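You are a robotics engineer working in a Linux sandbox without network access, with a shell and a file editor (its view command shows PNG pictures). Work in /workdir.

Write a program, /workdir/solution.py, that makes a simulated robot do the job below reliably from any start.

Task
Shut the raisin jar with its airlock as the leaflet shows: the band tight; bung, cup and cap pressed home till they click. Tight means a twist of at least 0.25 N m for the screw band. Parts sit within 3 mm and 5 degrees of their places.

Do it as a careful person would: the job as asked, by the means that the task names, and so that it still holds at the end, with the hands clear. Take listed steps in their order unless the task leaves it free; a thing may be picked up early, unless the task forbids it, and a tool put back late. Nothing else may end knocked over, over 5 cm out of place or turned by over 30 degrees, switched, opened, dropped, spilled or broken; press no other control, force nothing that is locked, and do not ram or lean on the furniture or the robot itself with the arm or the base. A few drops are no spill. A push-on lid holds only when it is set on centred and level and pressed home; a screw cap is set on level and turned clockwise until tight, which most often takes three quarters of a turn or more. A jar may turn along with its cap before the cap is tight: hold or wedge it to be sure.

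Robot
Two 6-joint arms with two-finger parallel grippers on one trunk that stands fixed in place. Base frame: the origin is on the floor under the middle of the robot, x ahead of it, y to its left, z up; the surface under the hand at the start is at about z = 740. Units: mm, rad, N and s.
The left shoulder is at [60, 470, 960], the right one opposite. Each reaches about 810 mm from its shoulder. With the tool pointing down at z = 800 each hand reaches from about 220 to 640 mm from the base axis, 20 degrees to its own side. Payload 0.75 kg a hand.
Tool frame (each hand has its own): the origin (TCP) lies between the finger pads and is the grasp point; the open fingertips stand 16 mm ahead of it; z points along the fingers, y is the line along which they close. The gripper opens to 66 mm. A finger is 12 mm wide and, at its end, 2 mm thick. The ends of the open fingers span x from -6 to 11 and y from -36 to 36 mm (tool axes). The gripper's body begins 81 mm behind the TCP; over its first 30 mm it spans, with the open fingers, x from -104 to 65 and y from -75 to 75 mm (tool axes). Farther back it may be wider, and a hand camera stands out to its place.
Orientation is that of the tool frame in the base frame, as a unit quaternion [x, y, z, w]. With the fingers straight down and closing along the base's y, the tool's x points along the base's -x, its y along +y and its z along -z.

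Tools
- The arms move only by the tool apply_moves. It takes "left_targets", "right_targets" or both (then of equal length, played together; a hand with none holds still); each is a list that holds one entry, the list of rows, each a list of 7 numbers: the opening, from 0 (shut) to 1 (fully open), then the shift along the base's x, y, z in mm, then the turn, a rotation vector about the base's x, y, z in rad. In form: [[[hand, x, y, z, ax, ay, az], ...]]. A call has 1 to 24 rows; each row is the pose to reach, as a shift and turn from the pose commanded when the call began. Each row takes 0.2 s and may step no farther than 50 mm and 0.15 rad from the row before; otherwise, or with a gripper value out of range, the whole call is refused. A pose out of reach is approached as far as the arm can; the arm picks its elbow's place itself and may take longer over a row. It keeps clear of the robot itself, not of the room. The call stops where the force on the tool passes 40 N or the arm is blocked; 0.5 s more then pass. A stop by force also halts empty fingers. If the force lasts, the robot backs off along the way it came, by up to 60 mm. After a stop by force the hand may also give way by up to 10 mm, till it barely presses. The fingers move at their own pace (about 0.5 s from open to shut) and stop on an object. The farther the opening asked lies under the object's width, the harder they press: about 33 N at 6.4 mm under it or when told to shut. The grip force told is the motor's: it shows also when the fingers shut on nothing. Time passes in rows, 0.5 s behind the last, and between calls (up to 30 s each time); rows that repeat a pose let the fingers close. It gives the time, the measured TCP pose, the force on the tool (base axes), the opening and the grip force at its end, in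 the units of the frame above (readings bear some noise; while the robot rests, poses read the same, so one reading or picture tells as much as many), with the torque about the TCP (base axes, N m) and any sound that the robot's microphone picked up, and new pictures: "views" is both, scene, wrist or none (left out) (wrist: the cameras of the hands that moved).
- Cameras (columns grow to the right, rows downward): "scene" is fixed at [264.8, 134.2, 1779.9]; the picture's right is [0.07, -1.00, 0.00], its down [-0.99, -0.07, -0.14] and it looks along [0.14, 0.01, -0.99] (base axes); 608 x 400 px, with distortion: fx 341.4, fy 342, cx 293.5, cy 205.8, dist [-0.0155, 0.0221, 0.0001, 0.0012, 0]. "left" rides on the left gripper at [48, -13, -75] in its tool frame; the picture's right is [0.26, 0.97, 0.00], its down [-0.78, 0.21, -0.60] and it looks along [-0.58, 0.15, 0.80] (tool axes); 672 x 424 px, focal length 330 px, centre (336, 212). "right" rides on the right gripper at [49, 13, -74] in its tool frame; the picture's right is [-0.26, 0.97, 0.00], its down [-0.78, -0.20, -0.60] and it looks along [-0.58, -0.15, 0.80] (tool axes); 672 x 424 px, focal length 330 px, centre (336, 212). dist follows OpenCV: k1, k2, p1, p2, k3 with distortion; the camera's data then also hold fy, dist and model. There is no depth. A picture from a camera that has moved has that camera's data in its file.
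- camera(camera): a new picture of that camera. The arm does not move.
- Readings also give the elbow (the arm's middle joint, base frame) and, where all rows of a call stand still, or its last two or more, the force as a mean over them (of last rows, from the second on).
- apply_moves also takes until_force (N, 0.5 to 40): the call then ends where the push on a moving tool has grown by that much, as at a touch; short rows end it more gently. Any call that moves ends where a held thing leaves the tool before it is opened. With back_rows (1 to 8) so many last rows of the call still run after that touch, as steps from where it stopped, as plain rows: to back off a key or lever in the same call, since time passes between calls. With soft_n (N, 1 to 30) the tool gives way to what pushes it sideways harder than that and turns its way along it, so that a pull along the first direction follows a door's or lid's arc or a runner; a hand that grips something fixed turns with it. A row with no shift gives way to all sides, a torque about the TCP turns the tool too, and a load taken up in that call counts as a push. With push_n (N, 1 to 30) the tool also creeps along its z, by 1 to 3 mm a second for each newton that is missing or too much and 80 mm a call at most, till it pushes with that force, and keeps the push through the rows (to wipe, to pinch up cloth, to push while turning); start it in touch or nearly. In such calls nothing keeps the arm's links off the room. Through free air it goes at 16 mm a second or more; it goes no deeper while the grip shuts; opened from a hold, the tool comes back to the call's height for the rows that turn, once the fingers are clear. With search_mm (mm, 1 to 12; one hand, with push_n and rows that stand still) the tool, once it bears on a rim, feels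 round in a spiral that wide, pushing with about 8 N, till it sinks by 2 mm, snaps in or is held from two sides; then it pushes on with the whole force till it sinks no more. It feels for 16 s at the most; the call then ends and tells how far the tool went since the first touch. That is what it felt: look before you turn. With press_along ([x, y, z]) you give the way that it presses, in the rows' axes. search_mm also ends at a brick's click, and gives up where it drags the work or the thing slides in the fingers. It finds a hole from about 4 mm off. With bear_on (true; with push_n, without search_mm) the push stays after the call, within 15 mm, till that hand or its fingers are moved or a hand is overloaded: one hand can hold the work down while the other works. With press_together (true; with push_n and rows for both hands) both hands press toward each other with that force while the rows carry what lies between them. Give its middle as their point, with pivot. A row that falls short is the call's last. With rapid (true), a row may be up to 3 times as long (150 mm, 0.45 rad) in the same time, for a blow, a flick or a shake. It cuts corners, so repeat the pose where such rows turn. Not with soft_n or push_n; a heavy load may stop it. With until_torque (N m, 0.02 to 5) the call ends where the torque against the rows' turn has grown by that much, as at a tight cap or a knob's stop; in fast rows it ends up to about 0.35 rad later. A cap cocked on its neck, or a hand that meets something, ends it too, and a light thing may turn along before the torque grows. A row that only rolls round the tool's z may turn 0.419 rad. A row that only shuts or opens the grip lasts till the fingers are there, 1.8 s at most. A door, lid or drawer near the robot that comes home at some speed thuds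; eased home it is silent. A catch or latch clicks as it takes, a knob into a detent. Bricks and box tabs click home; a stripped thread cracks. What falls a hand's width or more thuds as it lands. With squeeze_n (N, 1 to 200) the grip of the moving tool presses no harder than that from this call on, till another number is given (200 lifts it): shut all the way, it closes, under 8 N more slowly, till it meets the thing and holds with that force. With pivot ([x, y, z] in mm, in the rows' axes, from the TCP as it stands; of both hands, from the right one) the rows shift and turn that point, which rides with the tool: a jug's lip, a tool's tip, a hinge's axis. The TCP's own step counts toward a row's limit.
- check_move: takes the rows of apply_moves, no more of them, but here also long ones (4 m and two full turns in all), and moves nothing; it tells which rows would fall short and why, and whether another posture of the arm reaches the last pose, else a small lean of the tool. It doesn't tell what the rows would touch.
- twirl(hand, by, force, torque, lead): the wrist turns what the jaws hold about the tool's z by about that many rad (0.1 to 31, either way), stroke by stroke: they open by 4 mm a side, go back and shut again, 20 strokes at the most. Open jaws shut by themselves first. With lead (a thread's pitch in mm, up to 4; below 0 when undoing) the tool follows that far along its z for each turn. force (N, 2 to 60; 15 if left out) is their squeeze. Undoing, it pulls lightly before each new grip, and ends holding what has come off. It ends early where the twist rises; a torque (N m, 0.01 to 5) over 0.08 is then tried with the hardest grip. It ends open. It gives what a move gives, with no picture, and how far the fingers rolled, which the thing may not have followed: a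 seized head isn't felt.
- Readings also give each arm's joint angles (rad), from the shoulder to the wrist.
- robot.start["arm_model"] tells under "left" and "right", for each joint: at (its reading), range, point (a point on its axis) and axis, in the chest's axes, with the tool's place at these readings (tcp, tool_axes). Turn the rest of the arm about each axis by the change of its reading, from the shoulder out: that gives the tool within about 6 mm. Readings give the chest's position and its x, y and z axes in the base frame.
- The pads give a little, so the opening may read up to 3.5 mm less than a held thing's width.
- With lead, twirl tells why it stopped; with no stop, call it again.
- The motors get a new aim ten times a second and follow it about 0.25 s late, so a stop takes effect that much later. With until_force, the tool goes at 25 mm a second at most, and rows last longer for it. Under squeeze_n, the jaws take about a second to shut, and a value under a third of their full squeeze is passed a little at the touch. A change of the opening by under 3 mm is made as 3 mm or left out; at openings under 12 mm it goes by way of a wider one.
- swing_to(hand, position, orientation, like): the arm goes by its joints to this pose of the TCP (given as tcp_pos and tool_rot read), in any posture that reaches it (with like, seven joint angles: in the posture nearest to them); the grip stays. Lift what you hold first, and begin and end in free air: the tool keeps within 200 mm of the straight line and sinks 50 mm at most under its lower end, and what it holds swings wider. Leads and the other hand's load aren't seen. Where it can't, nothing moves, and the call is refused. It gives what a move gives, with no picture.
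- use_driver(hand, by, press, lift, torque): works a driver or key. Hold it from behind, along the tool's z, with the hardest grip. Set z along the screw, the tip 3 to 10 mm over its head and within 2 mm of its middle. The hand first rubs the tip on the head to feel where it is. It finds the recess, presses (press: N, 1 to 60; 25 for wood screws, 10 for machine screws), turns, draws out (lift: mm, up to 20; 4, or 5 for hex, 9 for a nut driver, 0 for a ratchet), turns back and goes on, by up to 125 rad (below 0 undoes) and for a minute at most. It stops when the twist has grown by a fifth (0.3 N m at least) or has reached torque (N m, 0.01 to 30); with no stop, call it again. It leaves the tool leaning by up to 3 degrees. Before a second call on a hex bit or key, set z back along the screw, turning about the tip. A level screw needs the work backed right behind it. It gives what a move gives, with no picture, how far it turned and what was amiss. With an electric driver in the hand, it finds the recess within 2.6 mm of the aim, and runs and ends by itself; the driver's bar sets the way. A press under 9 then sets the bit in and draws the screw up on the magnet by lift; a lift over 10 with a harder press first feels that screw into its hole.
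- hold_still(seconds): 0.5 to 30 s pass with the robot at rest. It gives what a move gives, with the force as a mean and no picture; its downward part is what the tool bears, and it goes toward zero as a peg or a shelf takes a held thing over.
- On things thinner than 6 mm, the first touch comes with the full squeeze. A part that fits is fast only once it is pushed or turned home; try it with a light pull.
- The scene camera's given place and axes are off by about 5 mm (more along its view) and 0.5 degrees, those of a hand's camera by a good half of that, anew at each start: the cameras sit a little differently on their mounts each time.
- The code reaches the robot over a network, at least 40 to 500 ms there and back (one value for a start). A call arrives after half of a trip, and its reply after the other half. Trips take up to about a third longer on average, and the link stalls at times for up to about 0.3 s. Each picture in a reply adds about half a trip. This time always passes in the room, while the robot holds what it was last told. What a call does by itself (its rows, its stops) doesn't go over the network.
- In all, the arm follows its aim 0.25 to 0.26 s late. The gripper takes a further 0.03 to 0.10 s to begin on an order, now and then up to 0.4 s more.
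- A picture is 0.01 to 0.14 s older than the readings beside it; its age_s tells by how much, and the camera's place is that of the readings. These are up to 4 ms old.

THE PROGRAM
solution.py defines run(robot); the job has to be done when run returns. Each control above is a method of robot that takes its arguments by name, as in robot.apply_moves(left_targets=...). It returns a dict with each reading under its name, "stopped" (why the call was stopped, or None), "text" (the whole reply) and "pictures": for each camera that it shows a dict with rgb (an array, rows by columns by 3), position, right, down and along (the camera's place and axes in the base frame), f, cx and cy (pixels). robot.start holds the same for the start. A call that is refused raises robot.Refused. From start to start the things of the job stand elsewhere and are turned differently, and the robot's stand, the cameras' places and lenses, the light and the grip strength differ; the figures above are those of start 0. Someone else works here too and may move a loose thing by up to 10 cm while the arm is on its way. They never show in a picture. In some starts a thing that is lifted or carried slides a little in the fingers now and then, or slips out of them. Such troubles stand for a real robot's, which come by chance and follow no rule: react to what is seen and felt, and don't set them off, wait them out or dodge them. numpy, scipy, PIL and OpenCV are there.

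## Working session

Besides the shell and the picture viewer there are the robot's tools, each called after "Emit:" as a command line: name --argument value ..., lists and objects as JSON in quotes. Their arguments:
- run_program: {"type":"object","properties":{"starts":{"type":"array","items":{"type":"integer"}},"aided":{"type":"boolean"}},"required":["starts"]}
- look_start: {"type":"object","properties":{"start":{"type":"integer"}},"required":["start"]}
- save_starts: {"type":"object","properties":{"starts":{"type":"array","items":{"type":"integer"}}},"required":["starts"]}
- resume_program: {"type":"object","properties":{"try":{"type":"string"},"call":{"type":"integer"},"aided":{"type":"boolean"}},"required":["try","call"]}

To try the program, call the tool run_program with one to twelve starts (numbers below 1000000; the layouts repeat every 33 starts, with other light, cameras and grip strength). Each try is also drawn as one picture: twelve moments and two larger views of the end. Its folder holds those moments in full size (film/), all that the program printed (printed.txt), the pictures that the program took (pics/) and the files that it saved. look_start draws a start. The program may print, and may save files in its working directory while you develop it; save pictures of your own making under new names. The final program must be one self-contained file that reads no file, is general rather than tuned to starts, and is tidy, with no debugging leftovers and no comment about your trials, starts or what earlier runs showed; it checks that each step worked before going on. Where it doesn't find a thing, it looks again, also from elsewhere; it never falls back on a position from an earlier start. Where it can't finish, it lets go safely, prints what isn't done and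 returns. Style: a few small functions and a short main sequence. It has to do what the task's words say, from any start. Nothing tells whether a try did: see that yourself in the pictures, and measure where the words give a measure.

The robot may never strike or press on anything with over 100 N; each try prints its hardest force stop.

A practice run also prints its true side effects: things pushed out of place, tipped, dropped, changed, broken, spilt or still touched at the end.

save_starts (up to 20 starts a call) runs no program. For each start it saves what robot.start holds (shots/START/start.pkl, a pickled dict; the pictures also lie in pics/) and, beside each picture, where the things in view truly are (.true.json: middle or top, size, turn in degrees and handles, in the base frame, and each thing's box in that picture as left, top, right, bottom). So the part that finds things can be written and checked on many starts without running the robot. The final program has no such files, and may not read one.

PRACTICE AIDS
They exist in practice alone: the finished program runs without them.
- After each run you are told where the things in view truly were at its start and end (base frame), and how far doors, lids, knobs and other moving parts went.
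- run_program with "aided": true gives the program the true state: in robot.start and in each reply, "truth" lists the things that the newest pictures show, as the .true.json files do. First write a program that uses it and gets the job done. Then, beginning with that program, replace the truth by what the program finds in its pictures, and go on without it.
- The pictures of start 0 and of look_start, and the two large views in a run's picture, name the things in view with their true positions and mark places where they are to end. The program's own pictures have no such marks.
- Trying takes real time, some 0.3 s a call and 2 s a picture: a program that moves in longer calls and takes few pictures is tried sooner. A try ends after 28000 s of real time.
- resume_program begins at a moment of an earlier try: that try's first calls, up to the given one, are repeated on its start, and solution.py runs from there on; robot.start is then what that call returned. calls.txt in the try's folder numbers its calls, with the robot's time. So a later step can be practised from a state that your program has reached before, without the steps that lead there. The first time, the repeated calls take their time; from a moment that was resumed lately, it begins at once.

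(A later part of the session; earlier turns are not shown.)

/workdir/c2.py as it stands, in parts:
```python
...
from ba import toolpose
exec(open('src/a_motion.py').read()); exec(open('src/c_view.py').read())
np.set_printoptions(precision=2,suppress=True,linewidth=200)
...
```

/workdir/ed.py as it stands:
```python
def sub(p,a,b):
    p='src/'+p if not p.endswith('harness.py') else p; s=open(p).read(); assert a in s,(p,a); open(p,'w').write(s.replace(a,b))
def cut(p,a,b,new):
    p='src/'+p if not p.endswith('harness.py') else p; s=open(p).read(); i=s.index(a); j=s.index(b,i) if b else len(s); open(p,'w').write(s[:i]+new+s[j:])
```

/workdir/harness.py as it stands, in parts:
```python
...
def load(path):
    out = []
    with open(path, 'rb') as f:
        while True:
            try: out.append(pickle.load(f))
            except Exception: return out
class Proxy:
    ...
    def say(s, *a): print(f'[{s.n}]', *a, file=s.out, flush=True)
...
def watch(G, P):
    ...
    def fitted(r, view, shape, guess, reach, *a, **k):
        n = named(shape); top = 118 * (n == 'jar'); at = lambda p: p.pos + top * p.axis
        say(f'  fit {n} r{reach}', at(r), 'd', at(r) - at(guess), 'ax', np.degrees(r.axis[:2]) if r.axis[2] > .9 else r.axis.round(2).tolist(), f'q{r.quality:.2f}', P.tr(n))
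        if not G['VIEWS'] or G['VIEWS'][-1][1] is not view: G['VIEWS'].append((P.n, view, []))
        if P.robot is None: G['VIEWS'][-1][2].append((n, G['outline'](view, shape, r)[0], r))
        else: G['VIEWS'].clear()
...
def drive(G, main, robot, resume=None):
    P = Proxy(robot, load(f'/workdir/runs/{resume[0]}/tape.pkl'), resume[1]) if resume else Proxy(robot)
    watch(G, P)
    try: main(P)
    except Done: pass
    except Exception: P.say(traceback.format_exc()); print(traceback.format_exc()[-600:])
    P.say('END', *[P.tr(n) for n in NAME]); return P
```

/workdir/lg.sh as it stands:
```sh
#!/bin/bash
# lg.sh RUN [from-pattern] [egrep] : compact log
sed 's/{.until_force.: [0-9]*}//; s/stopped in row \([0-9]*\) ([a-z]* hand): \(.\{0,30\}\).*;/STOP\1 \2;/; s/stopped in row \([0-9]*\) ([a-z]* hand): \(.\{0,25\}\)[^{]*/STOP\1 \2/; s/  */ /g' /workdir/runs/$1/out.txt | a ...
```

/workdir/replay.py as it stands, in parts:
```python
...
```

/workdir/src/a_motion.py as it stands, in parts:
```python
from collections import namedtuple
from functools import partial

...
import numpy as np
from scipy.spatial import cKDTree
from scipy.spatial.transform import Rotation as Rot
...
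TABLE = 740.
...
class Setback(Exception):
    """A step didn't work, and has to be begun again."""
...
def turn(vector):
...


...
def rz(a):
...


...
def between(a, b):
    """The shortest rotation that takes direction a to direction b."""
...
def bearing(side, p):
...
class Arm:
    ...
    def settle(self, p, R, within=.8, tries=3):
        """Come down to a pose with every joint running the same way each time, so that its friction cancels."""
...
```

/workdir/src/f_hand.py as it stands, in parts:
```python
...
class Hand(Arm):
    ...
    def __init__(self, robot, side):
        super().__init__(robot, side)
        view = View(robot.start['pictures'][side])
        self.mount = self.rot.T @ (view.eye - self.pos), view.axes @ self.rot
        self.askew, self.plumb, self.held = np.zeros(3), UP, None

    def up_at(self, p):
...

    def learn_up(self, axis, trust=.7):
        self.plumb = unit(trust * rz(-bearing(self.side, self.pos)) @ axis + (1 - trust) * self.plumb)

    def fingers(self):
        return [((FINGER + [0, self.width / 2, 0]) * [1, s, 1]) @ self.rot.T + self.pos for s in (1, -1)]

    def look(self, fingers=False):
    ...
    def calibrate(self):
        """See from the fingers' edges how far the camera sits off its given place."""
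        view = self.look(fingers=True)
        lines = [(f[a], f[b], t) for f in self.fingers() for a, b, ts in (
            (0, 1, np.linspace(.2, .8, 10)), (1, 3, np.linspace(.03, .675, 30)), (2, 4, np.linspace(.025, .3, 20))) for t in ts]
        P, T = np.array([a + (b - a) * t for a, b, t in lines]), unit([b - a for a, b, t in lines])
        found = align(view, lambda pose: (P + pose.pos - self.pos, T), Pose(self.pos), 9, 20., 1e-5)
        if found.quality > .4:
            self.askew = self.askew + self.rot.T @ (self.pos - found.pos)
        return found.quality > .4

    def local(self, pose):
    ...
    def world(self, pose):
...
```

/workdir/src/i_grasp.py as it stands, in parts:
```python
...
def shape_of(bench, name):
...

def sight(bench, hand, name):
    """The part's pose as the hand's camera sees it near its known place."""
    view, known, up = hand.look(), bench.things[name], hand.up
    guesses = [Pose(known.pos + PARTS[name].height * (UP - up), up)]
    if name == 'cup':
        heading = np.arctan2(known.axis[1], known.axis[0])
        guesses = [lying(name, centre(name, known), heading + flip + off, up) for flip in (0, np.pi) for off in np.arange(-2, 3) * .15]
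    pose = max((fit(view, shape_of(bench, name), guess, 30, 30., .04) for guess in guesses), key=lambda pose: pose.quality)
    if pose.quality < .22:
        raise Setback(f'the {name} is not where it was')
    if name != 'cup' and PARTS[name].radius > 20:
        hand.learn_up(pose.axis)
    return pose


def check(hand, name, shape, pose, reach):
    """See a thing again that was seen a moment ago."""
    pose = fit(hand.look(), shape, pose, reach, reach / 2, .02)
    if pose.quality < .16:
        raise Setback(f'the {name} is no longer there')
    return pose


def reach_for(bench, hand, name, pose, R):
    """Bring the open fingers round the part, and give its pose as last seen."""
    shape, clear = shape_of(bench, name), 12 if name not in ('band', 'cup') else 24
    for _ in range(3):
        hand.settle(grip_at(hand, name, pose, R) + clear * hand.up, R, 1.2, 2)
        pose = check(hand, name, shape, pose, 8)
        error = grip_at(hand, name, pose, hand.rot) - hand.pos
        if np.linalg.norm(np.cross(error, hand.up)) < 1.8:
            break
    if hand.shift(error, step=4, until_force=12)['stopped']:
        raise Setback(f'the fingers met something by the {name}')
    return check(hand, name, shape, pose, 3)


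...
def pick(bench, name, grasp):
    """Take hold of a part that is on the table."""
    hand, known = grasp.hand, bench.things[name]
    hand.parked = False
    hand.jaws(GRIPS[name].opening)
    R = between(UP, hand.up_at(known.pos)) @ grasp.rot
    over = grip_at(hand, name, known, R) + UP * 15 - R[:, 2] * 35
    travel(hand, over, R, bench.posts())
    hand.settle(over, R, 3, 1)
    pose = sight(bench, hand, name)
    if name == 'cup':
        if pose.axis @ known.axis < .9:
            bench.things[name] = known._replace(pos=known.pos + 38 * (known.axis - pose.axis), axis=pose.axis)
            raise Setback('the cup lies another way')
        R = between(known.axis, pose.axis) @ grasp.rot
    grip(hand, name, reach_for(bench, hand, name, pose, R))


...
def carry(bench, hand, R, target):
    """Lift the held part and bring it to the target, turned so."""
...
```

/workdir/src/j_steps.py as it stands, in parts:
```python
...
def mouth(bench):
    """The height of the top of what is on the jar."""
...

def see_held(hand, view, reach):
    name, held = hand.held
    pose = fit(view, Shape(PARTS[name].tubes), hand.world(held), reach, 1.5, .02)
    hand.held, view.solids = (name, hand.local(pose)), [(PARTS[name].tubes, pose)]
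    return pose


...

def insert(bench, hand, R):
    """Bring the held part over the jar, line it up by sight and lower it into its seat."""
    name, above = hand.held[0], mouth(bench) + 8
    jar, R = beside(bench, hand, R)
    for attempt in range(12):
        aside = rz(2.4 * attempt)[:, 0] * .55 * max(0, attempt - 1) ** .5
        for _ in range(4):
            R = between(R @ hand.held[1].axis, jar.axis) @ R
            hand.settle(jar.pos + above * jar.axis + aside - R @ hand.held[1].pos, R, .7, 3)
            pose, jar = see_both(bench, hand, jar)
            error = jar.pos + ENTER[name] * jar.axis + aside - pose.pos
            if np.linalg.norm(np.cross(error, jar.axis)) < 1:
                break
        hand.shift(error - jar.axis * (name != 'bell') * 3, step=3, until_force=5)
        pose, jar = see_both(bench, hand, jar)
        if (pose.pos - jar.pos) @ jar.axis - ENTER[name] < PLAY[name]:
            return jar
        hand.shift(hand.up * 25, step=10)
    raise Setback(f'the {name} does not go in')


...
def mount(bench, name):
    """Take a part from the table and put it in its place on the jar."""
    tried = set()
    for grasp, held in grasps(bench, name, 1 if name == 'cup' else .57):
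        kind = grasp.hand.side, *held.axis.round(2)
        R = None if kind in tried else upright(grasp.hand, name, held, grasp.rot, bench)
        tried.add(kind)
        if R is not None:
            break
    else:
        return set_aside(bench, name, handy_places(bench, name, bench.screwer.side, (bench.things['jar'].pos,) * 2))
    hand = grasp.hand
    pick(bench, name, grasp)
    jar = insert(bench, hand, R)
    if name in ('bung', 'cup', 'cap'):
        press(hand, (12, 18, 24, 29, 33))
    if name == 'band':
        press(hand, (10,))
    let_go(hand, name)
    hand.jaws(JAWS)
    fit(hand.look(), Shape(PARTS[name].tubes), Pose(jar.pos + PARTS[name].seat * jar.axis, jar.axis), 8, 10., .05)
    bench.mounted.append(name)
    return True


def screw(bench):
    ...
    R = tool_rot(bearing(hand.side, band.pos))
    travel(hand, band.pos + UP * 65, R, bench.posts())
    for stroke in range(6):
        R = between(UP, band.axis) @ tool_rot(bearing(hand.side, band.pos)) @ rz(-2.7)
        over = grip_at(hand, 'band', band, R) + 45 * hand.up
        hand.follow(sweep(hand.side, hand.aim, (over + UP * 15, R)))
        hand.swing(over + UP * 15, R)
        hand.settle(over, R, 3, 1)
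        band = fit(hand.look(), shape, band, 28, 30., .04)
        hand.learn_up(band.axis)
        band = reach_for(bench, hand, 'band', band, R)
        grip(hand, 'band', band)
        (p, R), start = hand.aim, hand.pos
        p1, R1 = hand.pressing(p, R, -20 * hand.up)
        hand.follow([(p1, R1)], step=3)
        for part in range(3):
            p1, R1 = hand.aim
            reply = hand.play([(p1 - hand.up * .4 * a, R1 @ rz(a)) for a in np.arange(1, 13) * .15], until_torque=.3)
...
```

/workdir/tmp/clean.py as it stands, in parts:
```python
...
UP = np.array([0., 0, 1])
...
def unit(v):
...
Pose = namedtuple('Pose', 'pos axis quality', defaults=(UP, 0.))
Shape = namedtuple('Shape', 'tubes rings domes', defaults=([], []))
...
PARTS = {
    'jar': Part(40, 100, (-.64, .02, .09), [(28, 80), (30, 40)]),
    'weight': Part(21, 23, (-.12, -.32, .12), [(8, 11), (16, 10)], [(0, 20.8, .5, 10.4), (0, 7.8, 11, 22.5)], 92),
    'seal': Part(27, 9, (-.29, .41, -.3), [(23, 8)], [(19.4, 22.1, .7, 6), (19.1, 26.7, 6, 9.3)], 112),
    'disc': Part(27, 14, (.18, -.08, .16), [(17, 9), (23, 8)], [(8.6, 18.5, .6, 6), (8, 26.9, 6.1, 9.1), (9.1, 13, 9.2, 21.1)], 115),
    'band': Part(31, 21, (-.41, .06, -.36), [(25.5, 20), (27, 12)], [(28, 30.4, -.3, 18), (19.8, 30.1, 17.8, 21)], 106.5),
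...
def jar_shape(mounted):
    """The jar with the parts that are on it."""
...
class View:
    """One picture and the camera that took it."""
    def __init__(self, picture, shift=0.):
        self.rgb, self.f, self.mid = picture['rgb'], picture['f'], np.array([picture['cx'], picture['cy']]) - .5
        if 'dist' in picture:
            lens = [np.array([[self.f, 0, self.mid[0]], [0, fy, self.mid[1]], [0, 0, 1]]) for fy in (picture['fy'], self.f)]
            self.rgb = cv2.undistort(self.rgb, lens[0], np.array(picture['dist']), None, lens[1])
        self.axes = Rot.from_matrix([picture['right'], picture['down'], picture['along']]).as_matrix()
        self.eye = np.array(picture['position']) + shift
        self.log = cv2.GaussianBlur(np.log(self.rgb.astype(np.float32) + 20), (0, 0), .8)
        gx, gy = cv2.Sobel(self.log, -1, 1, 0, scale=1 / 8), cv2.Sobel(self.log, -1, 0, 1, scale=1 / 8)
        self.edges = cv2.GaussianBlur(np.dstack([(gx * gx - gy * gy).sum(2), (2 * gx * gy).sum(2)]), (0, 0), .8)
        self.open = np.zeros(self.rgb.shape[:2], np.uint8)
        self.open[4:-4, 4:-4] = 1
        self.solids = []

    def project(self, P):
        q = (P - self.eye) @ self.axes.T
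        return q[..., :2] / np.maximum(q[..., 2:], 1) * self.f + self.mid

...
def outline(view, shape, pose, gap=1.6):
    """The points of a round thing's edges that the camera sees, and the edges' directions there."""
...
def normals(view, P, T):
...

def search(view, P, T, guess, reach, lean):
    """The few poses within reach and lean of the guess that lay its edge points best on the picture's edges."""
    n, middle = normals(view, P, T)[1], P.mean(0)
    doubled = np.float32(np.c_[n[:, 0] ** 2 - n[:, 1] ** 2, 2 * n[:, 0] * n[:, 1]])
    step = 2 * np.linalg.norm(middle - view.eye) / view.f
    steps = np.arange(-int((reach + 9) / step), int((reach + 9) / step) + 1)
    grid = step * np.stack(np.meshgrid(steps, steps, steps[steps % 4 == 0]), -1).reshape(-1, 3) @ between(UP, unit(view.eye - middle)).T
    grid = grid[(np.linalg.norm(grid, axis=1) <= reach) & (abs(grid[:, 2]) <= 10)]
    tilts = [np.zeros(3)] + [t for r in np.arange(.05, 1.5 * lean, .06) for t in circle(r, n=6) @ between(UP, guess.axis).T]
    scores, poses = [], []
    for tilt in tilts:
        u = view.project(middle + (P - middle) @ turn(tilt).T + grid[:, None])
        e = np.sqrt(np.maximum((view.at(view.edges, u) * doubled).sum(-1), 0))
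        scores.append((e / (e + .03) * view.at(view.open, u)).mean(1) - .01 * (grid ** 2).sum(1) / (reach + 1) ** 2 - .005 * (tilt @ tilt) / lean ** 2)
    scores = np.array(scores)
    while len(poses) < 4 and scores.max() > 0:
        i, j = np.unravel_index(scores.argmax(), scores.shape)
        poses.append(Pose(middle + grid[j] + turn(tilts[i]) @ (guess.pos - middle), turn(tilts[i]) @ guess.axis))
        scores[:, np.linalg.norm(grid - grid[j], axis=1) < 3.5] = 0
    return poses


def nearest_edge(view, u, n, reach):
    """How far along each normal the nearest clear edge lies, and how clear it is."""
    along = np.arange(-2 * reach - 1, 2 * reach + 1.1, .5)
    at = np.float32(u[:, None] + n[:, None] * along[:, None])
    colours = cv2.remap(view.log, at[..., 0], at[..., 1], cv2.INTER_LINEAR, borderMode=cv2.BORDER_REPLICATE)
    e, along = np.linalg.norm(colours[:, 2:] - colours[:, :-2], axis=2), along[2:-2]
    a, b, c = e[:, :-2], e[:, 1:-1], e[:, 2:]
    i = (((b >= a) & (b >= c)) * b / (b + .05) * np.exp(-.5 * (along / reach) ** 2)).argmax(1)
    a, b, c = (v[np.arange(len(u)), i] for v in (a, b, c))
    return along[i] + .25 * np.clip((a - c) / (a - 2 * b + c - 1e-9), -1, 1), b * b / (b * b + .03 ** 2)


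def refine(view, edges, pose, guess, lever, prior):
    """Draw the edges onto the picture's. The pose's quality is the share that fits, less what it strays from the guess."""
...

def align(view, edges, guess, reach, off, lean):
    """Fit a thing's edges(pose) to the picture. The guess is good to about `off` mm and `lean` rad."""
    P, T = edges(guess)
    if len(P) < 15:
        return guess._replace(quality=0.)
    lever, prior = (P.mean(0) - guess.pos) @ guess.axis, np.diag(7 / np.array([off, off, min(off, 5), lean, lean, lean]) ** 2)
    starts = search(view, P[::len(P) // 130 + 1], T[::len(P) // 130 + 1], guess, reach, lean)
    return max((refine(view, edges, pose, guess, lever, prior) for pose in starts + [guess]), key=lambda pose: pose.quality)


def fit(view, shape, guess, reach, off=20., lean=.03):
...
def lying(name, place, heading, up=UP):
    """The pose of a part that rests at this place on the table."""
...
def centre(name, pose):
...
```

```bash
cd /workdir && ./lg.sh 021_start5 "PICK seal" "fit|held" | head -12 | cut -c1-150; ./lg.sh 021_start3 "PICK weight" "fit|held|PICK" | head -12| cut -c1-150; ./lg.sh 021_start6 "PICK disc" "fit|held|PICK" | head -12| cut -c1-150;  python3 replay.py 021_start5 43,51,79,86 2 .9 >/dev/null 2>&1 && echo drawn
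```

```text
[69] fit seal r30 [418.1 -28.5 741.7] d [5.1 8.5 1.7] ax [-0.1 -0.2] q0.39 <seal 416,-37 z740-749 yaw164 tilt0>
[71] fit seal r8 [417.1 -29.9 740.9] d [-0.9 -1.4 -0.8] ax [-0.3 -0.3] q0.29 <seal 416,-37 z740-749 yaw164 tilt0>
[73] fit seal r3 [417.3 -30.9 741. ] d [ 0.2 -0.9 0.1] ax [-0.3 -0.4] q0.28 <seal 416,-37 z740-749 yaw164 tilt0>
[74] held [ 2.5 23. 20.2] [-14.6 -0. -55.4]
[78] fit seal r3 [297.7 116.7 879.6] d [ 0.3 -0.7 -0.4] ax [-0.1 0.3] q0.25 <seal 300,107 z879-890 yaw178 tilt1>
[78] fit jar r28 [366.5 79.9 851.5] d [-4.5 2.9 -6.5] ax [-0.8 -1. ] q0.25 <jar 373,74 z740-858 yaw-19 tilt0>
[80] fit seal r3 [295. 120.3 863.5] d [-0.1 -0. -0.1] ax [-0.8 -1. ] q0.26 <seal 298,111 z863-874 yaw178 tilt2>
[80] fit jar r10 [366.6 80.5 852.8] d [0.1 0.6 1.3] ax [ 0.2 -1.1] q0.27 <jar 373,74 z740-858 yaw-19 tilt0>
[83] fit seal r2 [366. 79.3 859.1] d [-0.1 -0.1 -0.1] ax [ 0.5 -0.8] q0.27 <seal 368,70 z858-868 yaw178 tilt1>
[83] fit jar r5 [366.3 80.4 852.9] d [-0.3 -0.1 0.1] ax [ 0.1 -1.1] q0.18 <jar 373,74 z740-858 yaw-19 tilt0>
[86] fit seal r2 [366.4 80.5 861.9] d [ 0.1 0.1 -0.1] ax [ 0. -1.] q0.27 <seal 368,71 z861-871 yaw178 tilt1>
[86] fit jar r5 [366.1 80.5 852.6] d [-0.2 0.1 -0.3] ax [ 0.2 -1.1] q0.18 <jar 373,74 z740-858 yaw-19 tilt0>
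[6] PICK weight left q [-0.84, 0.64, 1.94, 0.67, 0.21, -0.95] tilt 24
[10] fit weight r30 [354.3 176.9 740.7] d [-7.7 3.9 0.7] ax [0.6 0.5] q0.39 <weight 355,179 z740-763 yaw122 tilt0>
[12] fit weight r8 [355.4 178.1 739.9] d [ 1.1 1.2 -0.8] ax [0.6 0.7] q0.34 <weight 355,179 z740-763 yaw122 tilt0>
[15] fit weight r8 [355.3 178.4 740.8] d [-0.1 0.3 0.8] ax [0.6 0.7] q0.32 <weight 355,179 z740-763 yaw122 tilt0>
[17] fit weight r3 [355.3 178.9 740.6] d [ 0.1 0.4 -0.1] ax [0.7 0.6] q0.29 <weight 355,179 z740-763 yaw122 tilt0>
[18] held [ 7.6 0. 27.9] [-23.4 0. -52.3]
[22] fit weight r3 [365.7 -78.9 878.2] d [ 0.8 -1.5 1.3] ax [ 1. -0.1] q0.33 <weight 368,-79 z873-897 yaw96 tilt1>
[22] fit jar r28 [400.7 -47.3 856.2] d [-18.3 1.7 -1.8] ax [3.2 1.2] q0.37 <jar 404,-46 z740-858 yaw1 tilt0>
[24] fit weight r3 [348.5 -78.2 869.1] d [ 0.1 -0. -0. ] ax [3.4 0.7] q0.34 <weight 351,-78 z863-889 yaw96 tilt2>
[24] fit jar r10 [400.7 -45.7 856.5] d [0.1 1.6 0.3] ax [3.8 1.3] q0.33 <jar 404,-46 z740-858 yaw1 tilt0>
[27] fit weight r2 [401. -46. 865.3] d [-0.2 -0. -0. ] ax [3.8 1.5] q0.37 <weight 403,-45 z859-885 yaw96 tilt3>
[27] fit jar r5 [403.2 -48.4 859.1] d [ 2.4 -2.7 2.6] ax [3.8 1.2] q0.27 <jar 404,-46 z740-858 yaw1 tilt0>
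[162] PICK disc left q [-0.39, 1.36, 0.5, -0.58, 1.12, 1.39] tilt 32
[167] fit disc r30 [599.3 127.6 731.5] d [-3.6 -6.9 -8.5] ax [-3.6 -3.1] q0.58 <disc 601,131 z740-761 yaw-8 tilt0>
[169] fit disc r8 [597. 124.7 733.4] d [-2.3 -2.8 1.9] ax [-3.7 -2.9] q0.57 <disc 601,131 z740-761 yaw-8 tilt0>
[171] fit disc r8 [597.1 124.5 733.8] d [ 0.1 -0.2 0.4] ax [-3.7 -2.9] q0.57 <disc 601,131 z740-761 yaw-8 tilt0>
[173] fit disc r3 [596.2 124.2 733.3] d [-0.9 -0.3 -0.6] ax [-3.7 -2.9] q0.52 <disc 601,131 z740-761 yaw-8 tilt0>
[174] held [ 9.2 0. 27.1] [-31.1 -0. -48.1]
[178] fit disc r3 [446.6 72. 882.3] d [ 0.4 -0.5 0.3] ax [-3.7 -2.1] q0.47 <disc 453,87 z876-899 yaw40 tilt2>
[178] fit jar r28 [486.7 100.8 864.5] d [ -4.3 -15.2 6.5] ax [-0.9 -1.4] q0.24 <jar 486,119 z740-858 yaw-159 tilt0>
[180] fit disc r3 [444. 56.8 879.7] d [ 0.1 -0.1 -0.1] ax [-0.7 -1. ] q0.52 <disc 450,71 z873-898 yaw41 tilt4>
[180] fit jar r10 [486.7 102.5 865.1] d [0.1 1.7 0.6] ax [-0.8 -1.1] q0.23 <jar 486,119 z740-858 yaw-159 tilt0>
drawn
```

View /workdir/tmp/s.png

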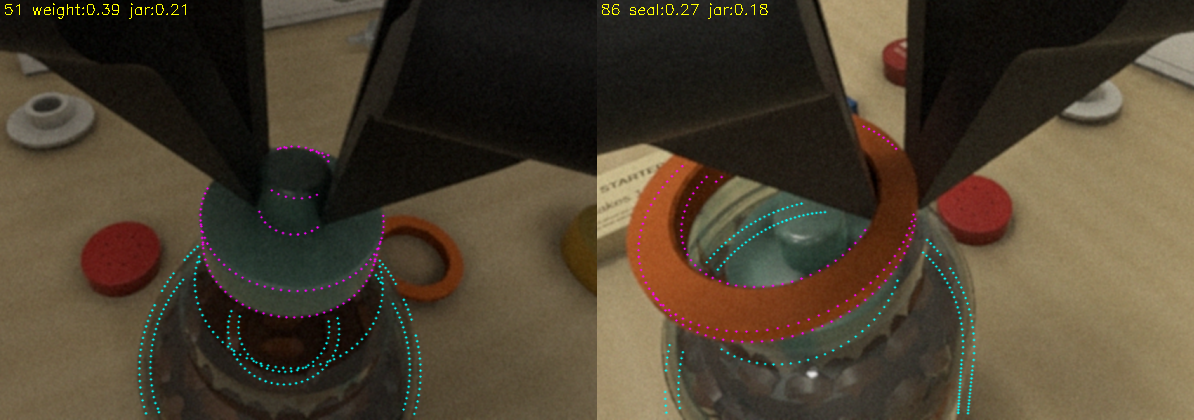

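```bash
cd /workdir && grep calib runs/021_start5/out.txt; python3 replay.py 021_start5 69,73,78,80 2 1 >/dev/null 2>&1 && echo drawn
```

```text
[2] calibrate left True [ 2.1  0.3 -2.8]
[4] calibrate right True [-0.1 -0.8  3.8]
drawn
```

View /workdir/tmp/s.png

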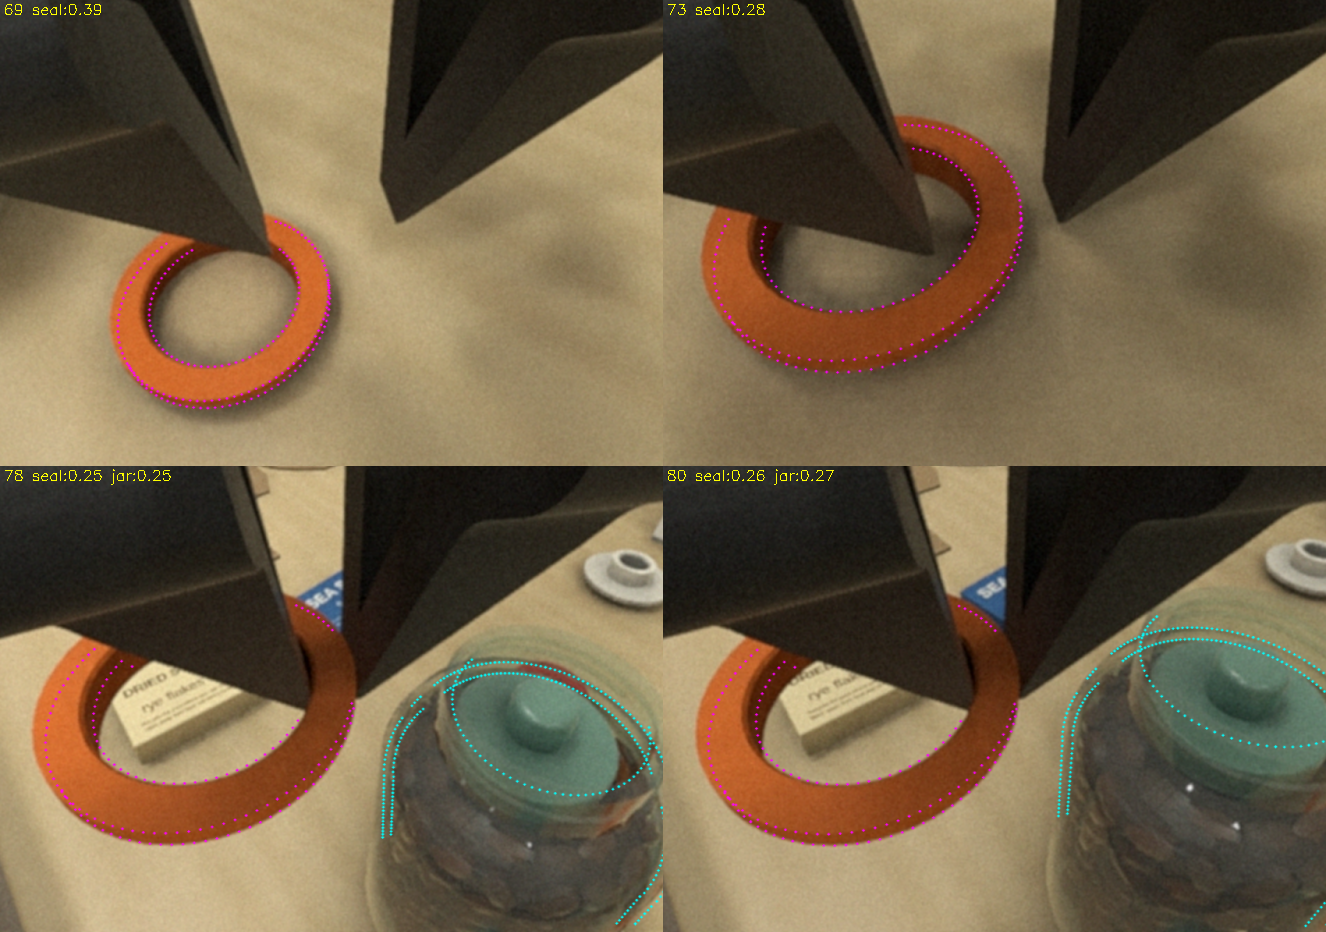

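```bash
cd /workdir && cat > views.py <<'E'
"""views(run) -> {call: (view, [(name, pose)])} by offline replay with the run's own code"""
import harness,numpy as np,contextlib,io
def views(run,upto=10**6):
    src=open(f'runs/{run}/solution.py').read().split('import sys; sys.path.insert')[0]; G={}; exec(src,G)
    with contextlib.redirect_stdout(io.StringIO()): harness.drive(G,G['run'],None,(run,upto))
    return {n:(v,[(a,r) for a,_,r in fits]) for n,v,fits in G['VIEWS']}
E
python3 - <<'E'
from views import *
exec(open('tmp/clean.py').read())
V=views('021_start5',81)
for call,k,shape in ((69,0,Shape(PARTS['seal'].tubes)),(78,1,jar_shape(['weight']))):
    v,f=V[call]; p=f[k][1]; top=p.pos+p.axis*(100*k); ray=unit(v.eye-top); print(v.f,p)
    for d in range(-4,24,3):
        g=p._replace(pos=p.pos+ray*d); r=fit(v,shape,g,3,20,.04); print(d,r.pos,np.degrees(r.axis[:2]),round(r.quality,2))
E
```

```text
329.6 Pose(pos=array([418.1, -28.5, 741.7]), axis=array([-0., -0.,  1.]), quality=np.float64(0.3933331927771144))
-4 [418.5 -28.2 740.9] [-0.6 -0.4] 0.37
-1 [418.  -28.5 741.8] [-0.2 -0.4] 0.41
2 [417.9 -28.6 742.1] [-0.2 -0.4] 0.41
5 [416.7 -29.3 745.1] [ 0.3 -1.2] 0.27
8 [416.6 -29.5 745.6] [ 0.5 -1.4] 0.28
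11 [414.9 -34.2 752.1] [-0.2 -0.3] 0.27
14 [415.9 -33.1 751. ] [-0.1 -0.4] 0.28
17 [415.2 -35.4 754.1] [-0.   0.4] 0.25
20 [414.4 -35.6 753.9] [-0.1  0.3] 0.24
23 [413.6 -40.2 759.8] [-0.3  0.1] 0.19
329.6 Pose(pos=array([368.1,  82.1, 733.5]), axis=array([-0., -0.,  1.]), quality=np.float64(0.24567577152410094))
-4 [370.   82.8 732.5] [-1.3 -1.3] 0.3
-1 [368.9  84.4 732.3] [-0.2 -2.4] 0.31
2 [369.5  82.5 733. ] [-1.3 -1.2] 0.28
5 [363.4  82.3 737.5] [-0.1 -1.6] 0.25
8 [363.2  82.8 740.3] [-1.8 -1.5] 0.25
11 [364.5  79.2 743.5] [-1.8 -0.1] 0.22
14 [359.7  82.3 742.8] [-1.1 -1.8] 0.24
17 [358.5  81.3 745.1] [-2.  -1.5] 0.21
20 [354.2  81.7 748. ] [-1.1 -2.3] 0.19
23 [353.9  75.5 749.9] [-0.9 -0.3] 0.18
```

```bash
cd /workdir && python3 - <<'E'
import pickle,numpy as np,collections
c=collections.Counter()
for s in range(36):
    P=pickle.load(open(f'shots/{s}/start.pkl','rb'))['pictures']
    for k,p in P.items():
        c[k,tuple(sorted(p.keys())),p.get('model')]+=1
        if s in(5,3) : print(s,k,{a:b for a,b in p.items() if a not in('rgb',)},p['rgb'].shape)
for k,v in c.items(): print(k,v)
import harness
T=harness.load('runs/021_start5/tape.pkl'); print({a:b for a,b in T[69][2]['pictures']['right'].items() if a!='rgb'}); print([t for t in T[69][2]['truth'] if 'seal' in t['name']])
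E
```

```text
3 scene {'position': array([  25.9, -231.5, 2053.2]), 'right': array([ 0.5159, -0.8566,  0.    ]), 'down': array([-0.804 , -0.4842, -0.3451]), 'along': array([ 0.2956,  0.1781, -0.9386]), 'f': 535.9, 'cx': 293.5, 'cy': 205.8, 'fy': 536.8, 'dist': array([-0.0155,  0.0221,  0.0001,  0.0012,  0.    ]), 'model': 'radial', 'age_s': 0.055} (400, 608, 3)
3 right {'position': array([ 279.6, -119.6, 1067.9]), 'right': array([ 0.2525,  0.9674, -0.0208]), 'down': array([ 0.7847, -0.1921,  0.5894]), 'along': array([ 0.5661, -0.1651, -0.8076]), 'f': 329.6, 'cx': 336.0, 'cy': 212.0, 'age_s': 0.029} (424, 672, 3)
3 left {'position': array([ 225.1,   82.6, 1130.5]), 'right': array([-0.2529,  0.9673,  0.02  ]), 'down': array([0.7829, 0.1924, 0.5915]), 'along': array([ 0.5684,  0.1652, -0.806 ]), 'f': 329.6, 'cx': 336.0, 'cy': 212.0, 'age_s': 0.041} (424, 672, 3)
5 scene {'position': array([ 172.3,  -70.3, 1761.7]), 'right': array([-0.1939, -0.981 ,  0.    ]), 'down': array([-0.9569,  0.1892, -0.2204]), 'along': array([ 0.2162, -0.0427, -0.9754]), 'f': 404.4, 'cx': 293.5, 'cy': 205.8, 'fy': 405.0, 'dist': array([-0.0155,  0.0221,  0.0001,  0.0012,  0.    ]), 'model': 'radial', 'age_s': 0.029} (400, 608, 3)
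5 right {'position': array([ 259.8, -162.6, 1189. ]), 'right': array([ 0.2509,  0.9678, -0.0188]), 'down': array([ 0.7839, -0.1918,  0.5905]), 'along': array([ 0.5679, -0.1629, -0.8068]), 'f': 329.6, 'cx': 336.0, 'cy': 212.0, 'age_s': 0.042} (424, 672, 3)
5 left {'position': array([ 223.8,   88.3, 1150.9]), 'right': array([-0.2555,  0.9666,  0.0187]), 'down': array([0.7826, 0.1955, 0.591 ]), 'along': array([ 0.5676,  0.1656, -0.8065]), 'f': 329.6, 'cx': 336.0, 'cy': 212.0, 'age_s': 0.02} (424, 672, 3)
('scene', ('age_s', 'along', 'cx', 'cy', 'dist', 'down', 'f', 'fy', 'model', 'position', 'rgb', 'right'), 'radial') 36
('right', ('age_s', 'along', 'cx', 'cy', 'down', 'f', 'position', 'rgb', 'right'), None) 36
('left', ('age_s', 'along', 'cx', 'cy', 'down', 'f', 'position', 'rgb', 'right'), None) 36
{'position': array([366.4, -99.1, 865.7]), 'right': array([-0.5,  0.9,  0.1]), 'down': array([0.6, 0.3, 0.8]), 'along': array([ 0.7,  0.4, -0.6]), 'f': 329.6, 'cx': 336.0, 'cy': 212.0, 'age_s': 0.043}
[{'name': 'jar seal', 'centre': [416.0, -37.0, 745.0], 'size': [54.0, 54.0, 10.0], 'yaw': 164.0, 'tilt': 0, 'foot_top_z': [740.0, 749.0]}]
```

```bash
cd /workdir && python3 - <<'E'
from views import *
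import time
exec(open('tmp/clean.py').read())
V=views('021_start5',81); V6=views('021_start6')
for v,f,k,shape in ((*V[69],0,Shape(PARTS['seal'].tubes)),(*V[78],1,jar_shape(['weight'])),(*V6[178],1,jar_shape(['weight','seal']))):
    p=f[k][1]
    for lean in (.04,.08,.12):
        t=time.time(); r=fit(v,shape,p._replace(axis=UP),25,30,lean); print(lean,r.pos+118*k*r.axis,np.degrees(r.axis[:2]),round(r.quality,2),round(time.time()-t,1))
E
```

```text
0.04 [418.  -28.6 741.9] [-0.1 -0.3] 0.4 0.9
0.08 [417.  -28.6 744.8] [ 0.8 -3.7] 0.5 1.6
0.12 [417.1 -28.4 744.6] [ 0.6 -4.2] 0.5 2.3
0.04 [368.9  79.9 850.4] [ 0.5 -1.6] 0.28 0.5
0.08 [370.7  79.3 850. ] [ 2.1 -2.6] 0.3 0.9
0.12 [367.1  80.2 850.4] [-1.6 -1.3] 0.3 1.4
0.04 [482.1 101.3 868.3] [ 0.  -0.7] 0.25 1.0
0.08 [485.7 101.  865.3] [-0.3 -1.7] 0.28 1.7
0.12 [485.8 100.9 865.1] [-0.4 -1.7] 0.3 2.5
```

```bash
cd /workdir && python3 - <<'E'
from ed import *
cut('e_fit.py','def search(','def nearest_edge(','''def lattice(steps, spread):
    """The points of a lattice with these steps (rows) that lie within twice the spread (rows), and how far out each lies."""
    n = (2 * np.linalg.norm(spread @ np.linalg.inv(steps), axis=0)).astype(int)
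    points = np.stack(np.meshgrid(*(np.arange(-k, k + 1) for k in n)), -1).reshape(-1, 3) @ steps
    out = ((points @ np.linalg.inv(spread)) ** 2).sum(1) / 4
    return points[out <= 1], out[out <= 1]


def search(view, P, T, guess, shifts, tilts):
    """The few poses near the guess that lay its edge points best on the picture's edges."""
    n, middle = normals(view, P, T)[1], P.mean(0)
    maps, (rows, columns) = view.edge_maps.ravel(), view.open.shape
    way = np.rint(np.arctan2(n[:, 1], n[:, 0]) * 12 / np.pi).astype(np.int32) % 12
    step = 2 * np.linalg.norm(middle - view.eye) / view.f
    shifts, far = lattice(np.diag([step, step, 4 * step]) @ between(UP, unit(view.eye - middle)).T, shifts)
    tilts, steep = lattice(np.diag([.035, .035, 9]) @ between(UP, guess.axis).T, tilts)
    moved, scores = np.float32(shifts @ view.axes.T).T[..., None], []
    for tilt, cost in zip(tilts, steep):
        x, y, z = np.float32((middle + (P - middle) @ turn(tilt).T - view.eye) @ view.axes.T).T[:, None] + moved
        u, v = (np.clip(w * view.f / z + float(mid + .5), 0, size - 1).astype(np.int32) for w, mid, size in zip((x, y), view.mid, (columns, rows)))
        scores.append(maps[(way * rows + v) * columns + u].mean(1) - .015 * (far + cost))
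    scores, poses = np.array(scores), []
    while len(poses) < 6 and scores.max() > 0:
        i, j = np.unravel_index(scores.argmax(), scores.shape)
        poses.append(Pose(middle + shifts[j] + turn(tilts[i]) @ (guess.pos - middle), turn(tilts[i]) @ guess.axis))
        scores[np.ix_(np.linalg.norm(tilts - tilts[i], axis=1) < .055, np.linalg.norm(shifts - shifts[j], axis=1) < 3.5)] = 0
    return poses


''')
cut('e_fit.py','def align(',None,'''def align(view, edges, guess, off, lean, frame=np.eye(3)):
    """Fit a thing's edges(pose) to the picture. The guess is good to `off` mm along and `lean` rad about the frame's axes."""
    P, T = edges(guess)
    if len(P) < 15:
        return guess._replace(quality=0.)
    shifts, tilts = (frame * off).T, (frame * lean).T
    prior = 7 * np.linalg.inv(block_diag(shifts.T @ shifts, tilts.T @ tilts))
    starts = search(view, P[::len(P) // 130 + 1], T[::len(P) // 130 + 1], guess, shifts, tilts)
    lever = (P.mean(0) - guess.pos) @ guess.axis
    return max((refine(view, edges, pose, guess, lever, prior) for pose in starts + [guess]), key=lambda pose: pose.quality)


def fit(view, shape, guess, off, lean, frame=np.eye(3)):
    return align(view, lambda pose: outline(view, shape, pose), guess, off, lean, frame)
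''')
sub('a_motion.py','from scipy.spatial import cKDTree','from scipy.linalg import block_diag\nfrom scipy.spatial import cKDTree')
sub('a_motion.py','import partial','import cached_property, partial')
cut('c_view.py','        gx, gy = ','        self.open = ','')
sub('c_view.py','    def project(self, P):','''    @cached_property
    def edge_maps(self):
        """How clear an edge lies at each open pixel, for twelve directions across it."""
        gx, gy = cv2.Sobel(self.log, -1, 1, 0, scale=1 / 8), cv2.Sobel(self.log, -1, 0, 1, scale=1 / 8)
        c, s = (cv2.GaussianBlur(g.sum(2), (0, 0), .8) for g in (gx * gx - gy * gy, 2 * gx * gy))
        e = np.sqrt(np.maximum([c * np.float32(np.cos(a)) + s * np.float32(np.sin(a)) for a in np.arange(12) * np.pi / 6], 0))
        return e / (e + .03) * self.open

    def project(self, P):''')
sub('f_hand.py','Pose(self.pos), 9, 20., 1e-5)','Pose(self.pos), 6, 1e-5)')
sub('f_hand.py','self.askew, self.plumb, self.held = np.zeros(3), UP, None','self.askew, self.plumb, self.floor, self.held = np.zeros(3), UP, TABLE, None')
cut('f_hand.py','    def learn_up','    def fingers','''    def learn(self, pose, trust=.8):
        """Take note of the vertical and the table's height from a thing that stands on it."""
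        self.plumb = unit(trust * rz(-bearing(self.side, self.pos)) @ pose.axis + (1 - trust) * self.plumb)
        self.floor += trust * (pose.pos[2] - self.floor)

    def expect(self, place, height=0.):
        """How a thing that stands at this place on the table will show in the readings."""
        up = self.up_at(place)
        return Pose(np.r_[place[:2], self.floor] + height * (UP - up), up)

''')
cut('i_grasp.py','def sight(','def reach_for(','''def sight(bench, hand, name):
    """The part's pose as the hand's camera sees it near its known place."""
    view, known = hand.look(), bench.things[name]
    guesses, lean = [hand.expect(centre(name, known), PARTS[name].height)], .055 if PARTS[name].radius > 19 else .03
    if name == 'cup':
        heading, lean = np.arctan2(known.axis[1], known.axis[0]), (.03, .03, .06)
        guesses = [lying(name, guesses[0].pos, heading + flip + off, hand.up) for flip in (0, np.pi) for off in (-.2, 0, .2)]
    pose = max((fit(view, shape_of(bench, name), guess, (15, 15, 7), lean) for guess in guesses), key=lambda pose: pose.quality)
    if pose.quality < .22:
        raise Setback(f'the {name} is not where it was')
    if name != 'cup' and PARTS[name].radius > 19:
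        hand.learn(pose)
    return pose


def check(hand, name, shape, pose, off):
    """See a thing again that was seen a moment ago."""
    pose = fit(hand.look(), shape, pose, off, .02)
    if pose.quality < .16:
        raise Setback(f'the {name} is no longer there')
    return pose


''')
sub('i_grasp.py','check(hand, name, shape, pose, 8)','check(hand, name, shape, pose, 4)')
sub('i_grasp.py','check(hand, name, shape, pose, 3)','check(hand, name, shape, pose, 1.5)')
sub('i_grasp.py','R = between(UP, hand.up_at(known.pos)) @ grasp.rot','R = between(UP, hand.up_at(known.pos)) @ grasp.rot')
cut('j_steps.py','def see_held(','def insert(','''def see_held(hand, view, slack):
    """The held part's pose. It can slide and turn between the fingers, by about `slack` mm."""
    name, held = hand.held
    pose = fit(view, Shape(PARTS[name].tubes), hand.world(held), (slack, .7, slack), (.025, .02 + .01 * slack, .025), hand.rot)
    if pose.quality < .8 * held.quality and slack < 4:
        return see_held(hand, view, 4)
    hand.held, view.solids = (name, hand.local(pose)), [(PARTS[name].tubes, pose)]
    return pose


def beside(bench, hand, R):
    """Hold the part beside the jar's mouth, in line with its axis, and see where the jar stands."""
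    name = hand.held[0]
    jar = hand.expect(bench.things['jar'].pos, 118)
    for clear, slack, off, lean in ((28, 4, (15, 15, 6), .04), (14, 1, 4, .025), (14, 1, 4, .025)):
        held = hand.held[1]
        R = between(R @ held.axis, jar.axis) @ R
        aside = R[:, 1] * ((-52 if hand.side == 'left' else 52) + held.pos[1]) * (name != 'cup')
        target = jar.pos + (mouth(bench) + clear) * jar.axis + aside
        if slack > 1:
            carry(bench, hand, R, target)
        else:
            hand.settle(target - R @ held.pos, R, 2, 1)
        view = hand.look()
        pose, jar = see_held(hand, view, slack), fit(view, jar_shape(bench.mounted), jar, off, lean)
        if jar.quality < .24:
            raise Setback('the jar is not where it was')
        hand.learn(jar)
        if np.linalg.norm(np.cross(pose.axis, jar.axis)) < .022:
            break
    return jar, R


def see_both(bench, hand, jar):
    """The held part and the jar under it, from one picture."""
    view = hand.look()
    return see_held(hand, view, 1), fit(view, jar_shape(bench.mounted), jar, (3, 3, 2), .012)


''')
sub('j_steps.py','jar.axis), 8, 10., .05)','jar.axis), 4, .08)')
sub('j_steps.py','28, 30., .04)','(15, 15, 7), .04)')
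sub('j_steps.py','hand.learn_up(band.axis)','hand.learn(Pose(band.pos - 109 * band.axis, band.axis))')
sub('harness.py',"say(f'  fit {n} r{reach}'","say(f'  fit {n} r{np.max(reach)}'")
E
./build.sh dev; cat > t10.py <<'E'
from views import *
import time,sys
exec(open('tmp/clean.py').read())
V=views('021_start5',81); V3=views('021_start3',40)
up=unit([.01,-.07,1])
for v,f,k,shape,g,off,lean in ((*V[69],0,Shape(PARTS['seal'].tubes),Pose(np.array([413,-37,740.])),(15,15,7),.055),(*V[78],1,jar_shape(['weight']),Pose(np.array([371,77,744.])+118*(UP-up),up),(15,15,6),.04),(*V[80],1,jar_shape(['weight']),Pose(np.array([371,77,744.])+118*(UP-up),up),(15,15,6),.04),(*V[86],1,jar_shape(['weight']),Pose(np.array([371,77,744.])+118*(UP-up),up),(15,15,6),.04) if 86 in V else (*V[80],1,jar_shape(['weight']),Pose(np.array([371,77,740.])),(15,15,7),.055),(*V3[22],0,Shape(PARTS['weight'].tubes),V3[22][1][0][1],4,.06)):
    v=View.__new__(View).__class__.__new__(View) if 0 else v; v.__class__=View
    if k==0: v.solids=[]
    t=time.time(); r=fit(v,shape,g,off,lean); print(r.pos+118*k*r.axis,np.degrees(r.axis[:2]),round(r.quality,2),round(time.time()-t,1))
E
python3 t10.py
```

```text
[416.9 -28.9 744.9] [ 0.7 -3. ] 0.46 1.1
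[367.3  79.2 853.9] [ 1.9 -3.6] 0.28 0.5
[368.2  77.1 853.5] [ 2.6 -3.8] 0.28 0.5
[368.8  78.5 852.9] [ 2.5 -2.7] 0.29 0.8
[366.  -79.8 877.1] [1.4 0.2] 0.43 0.2
```

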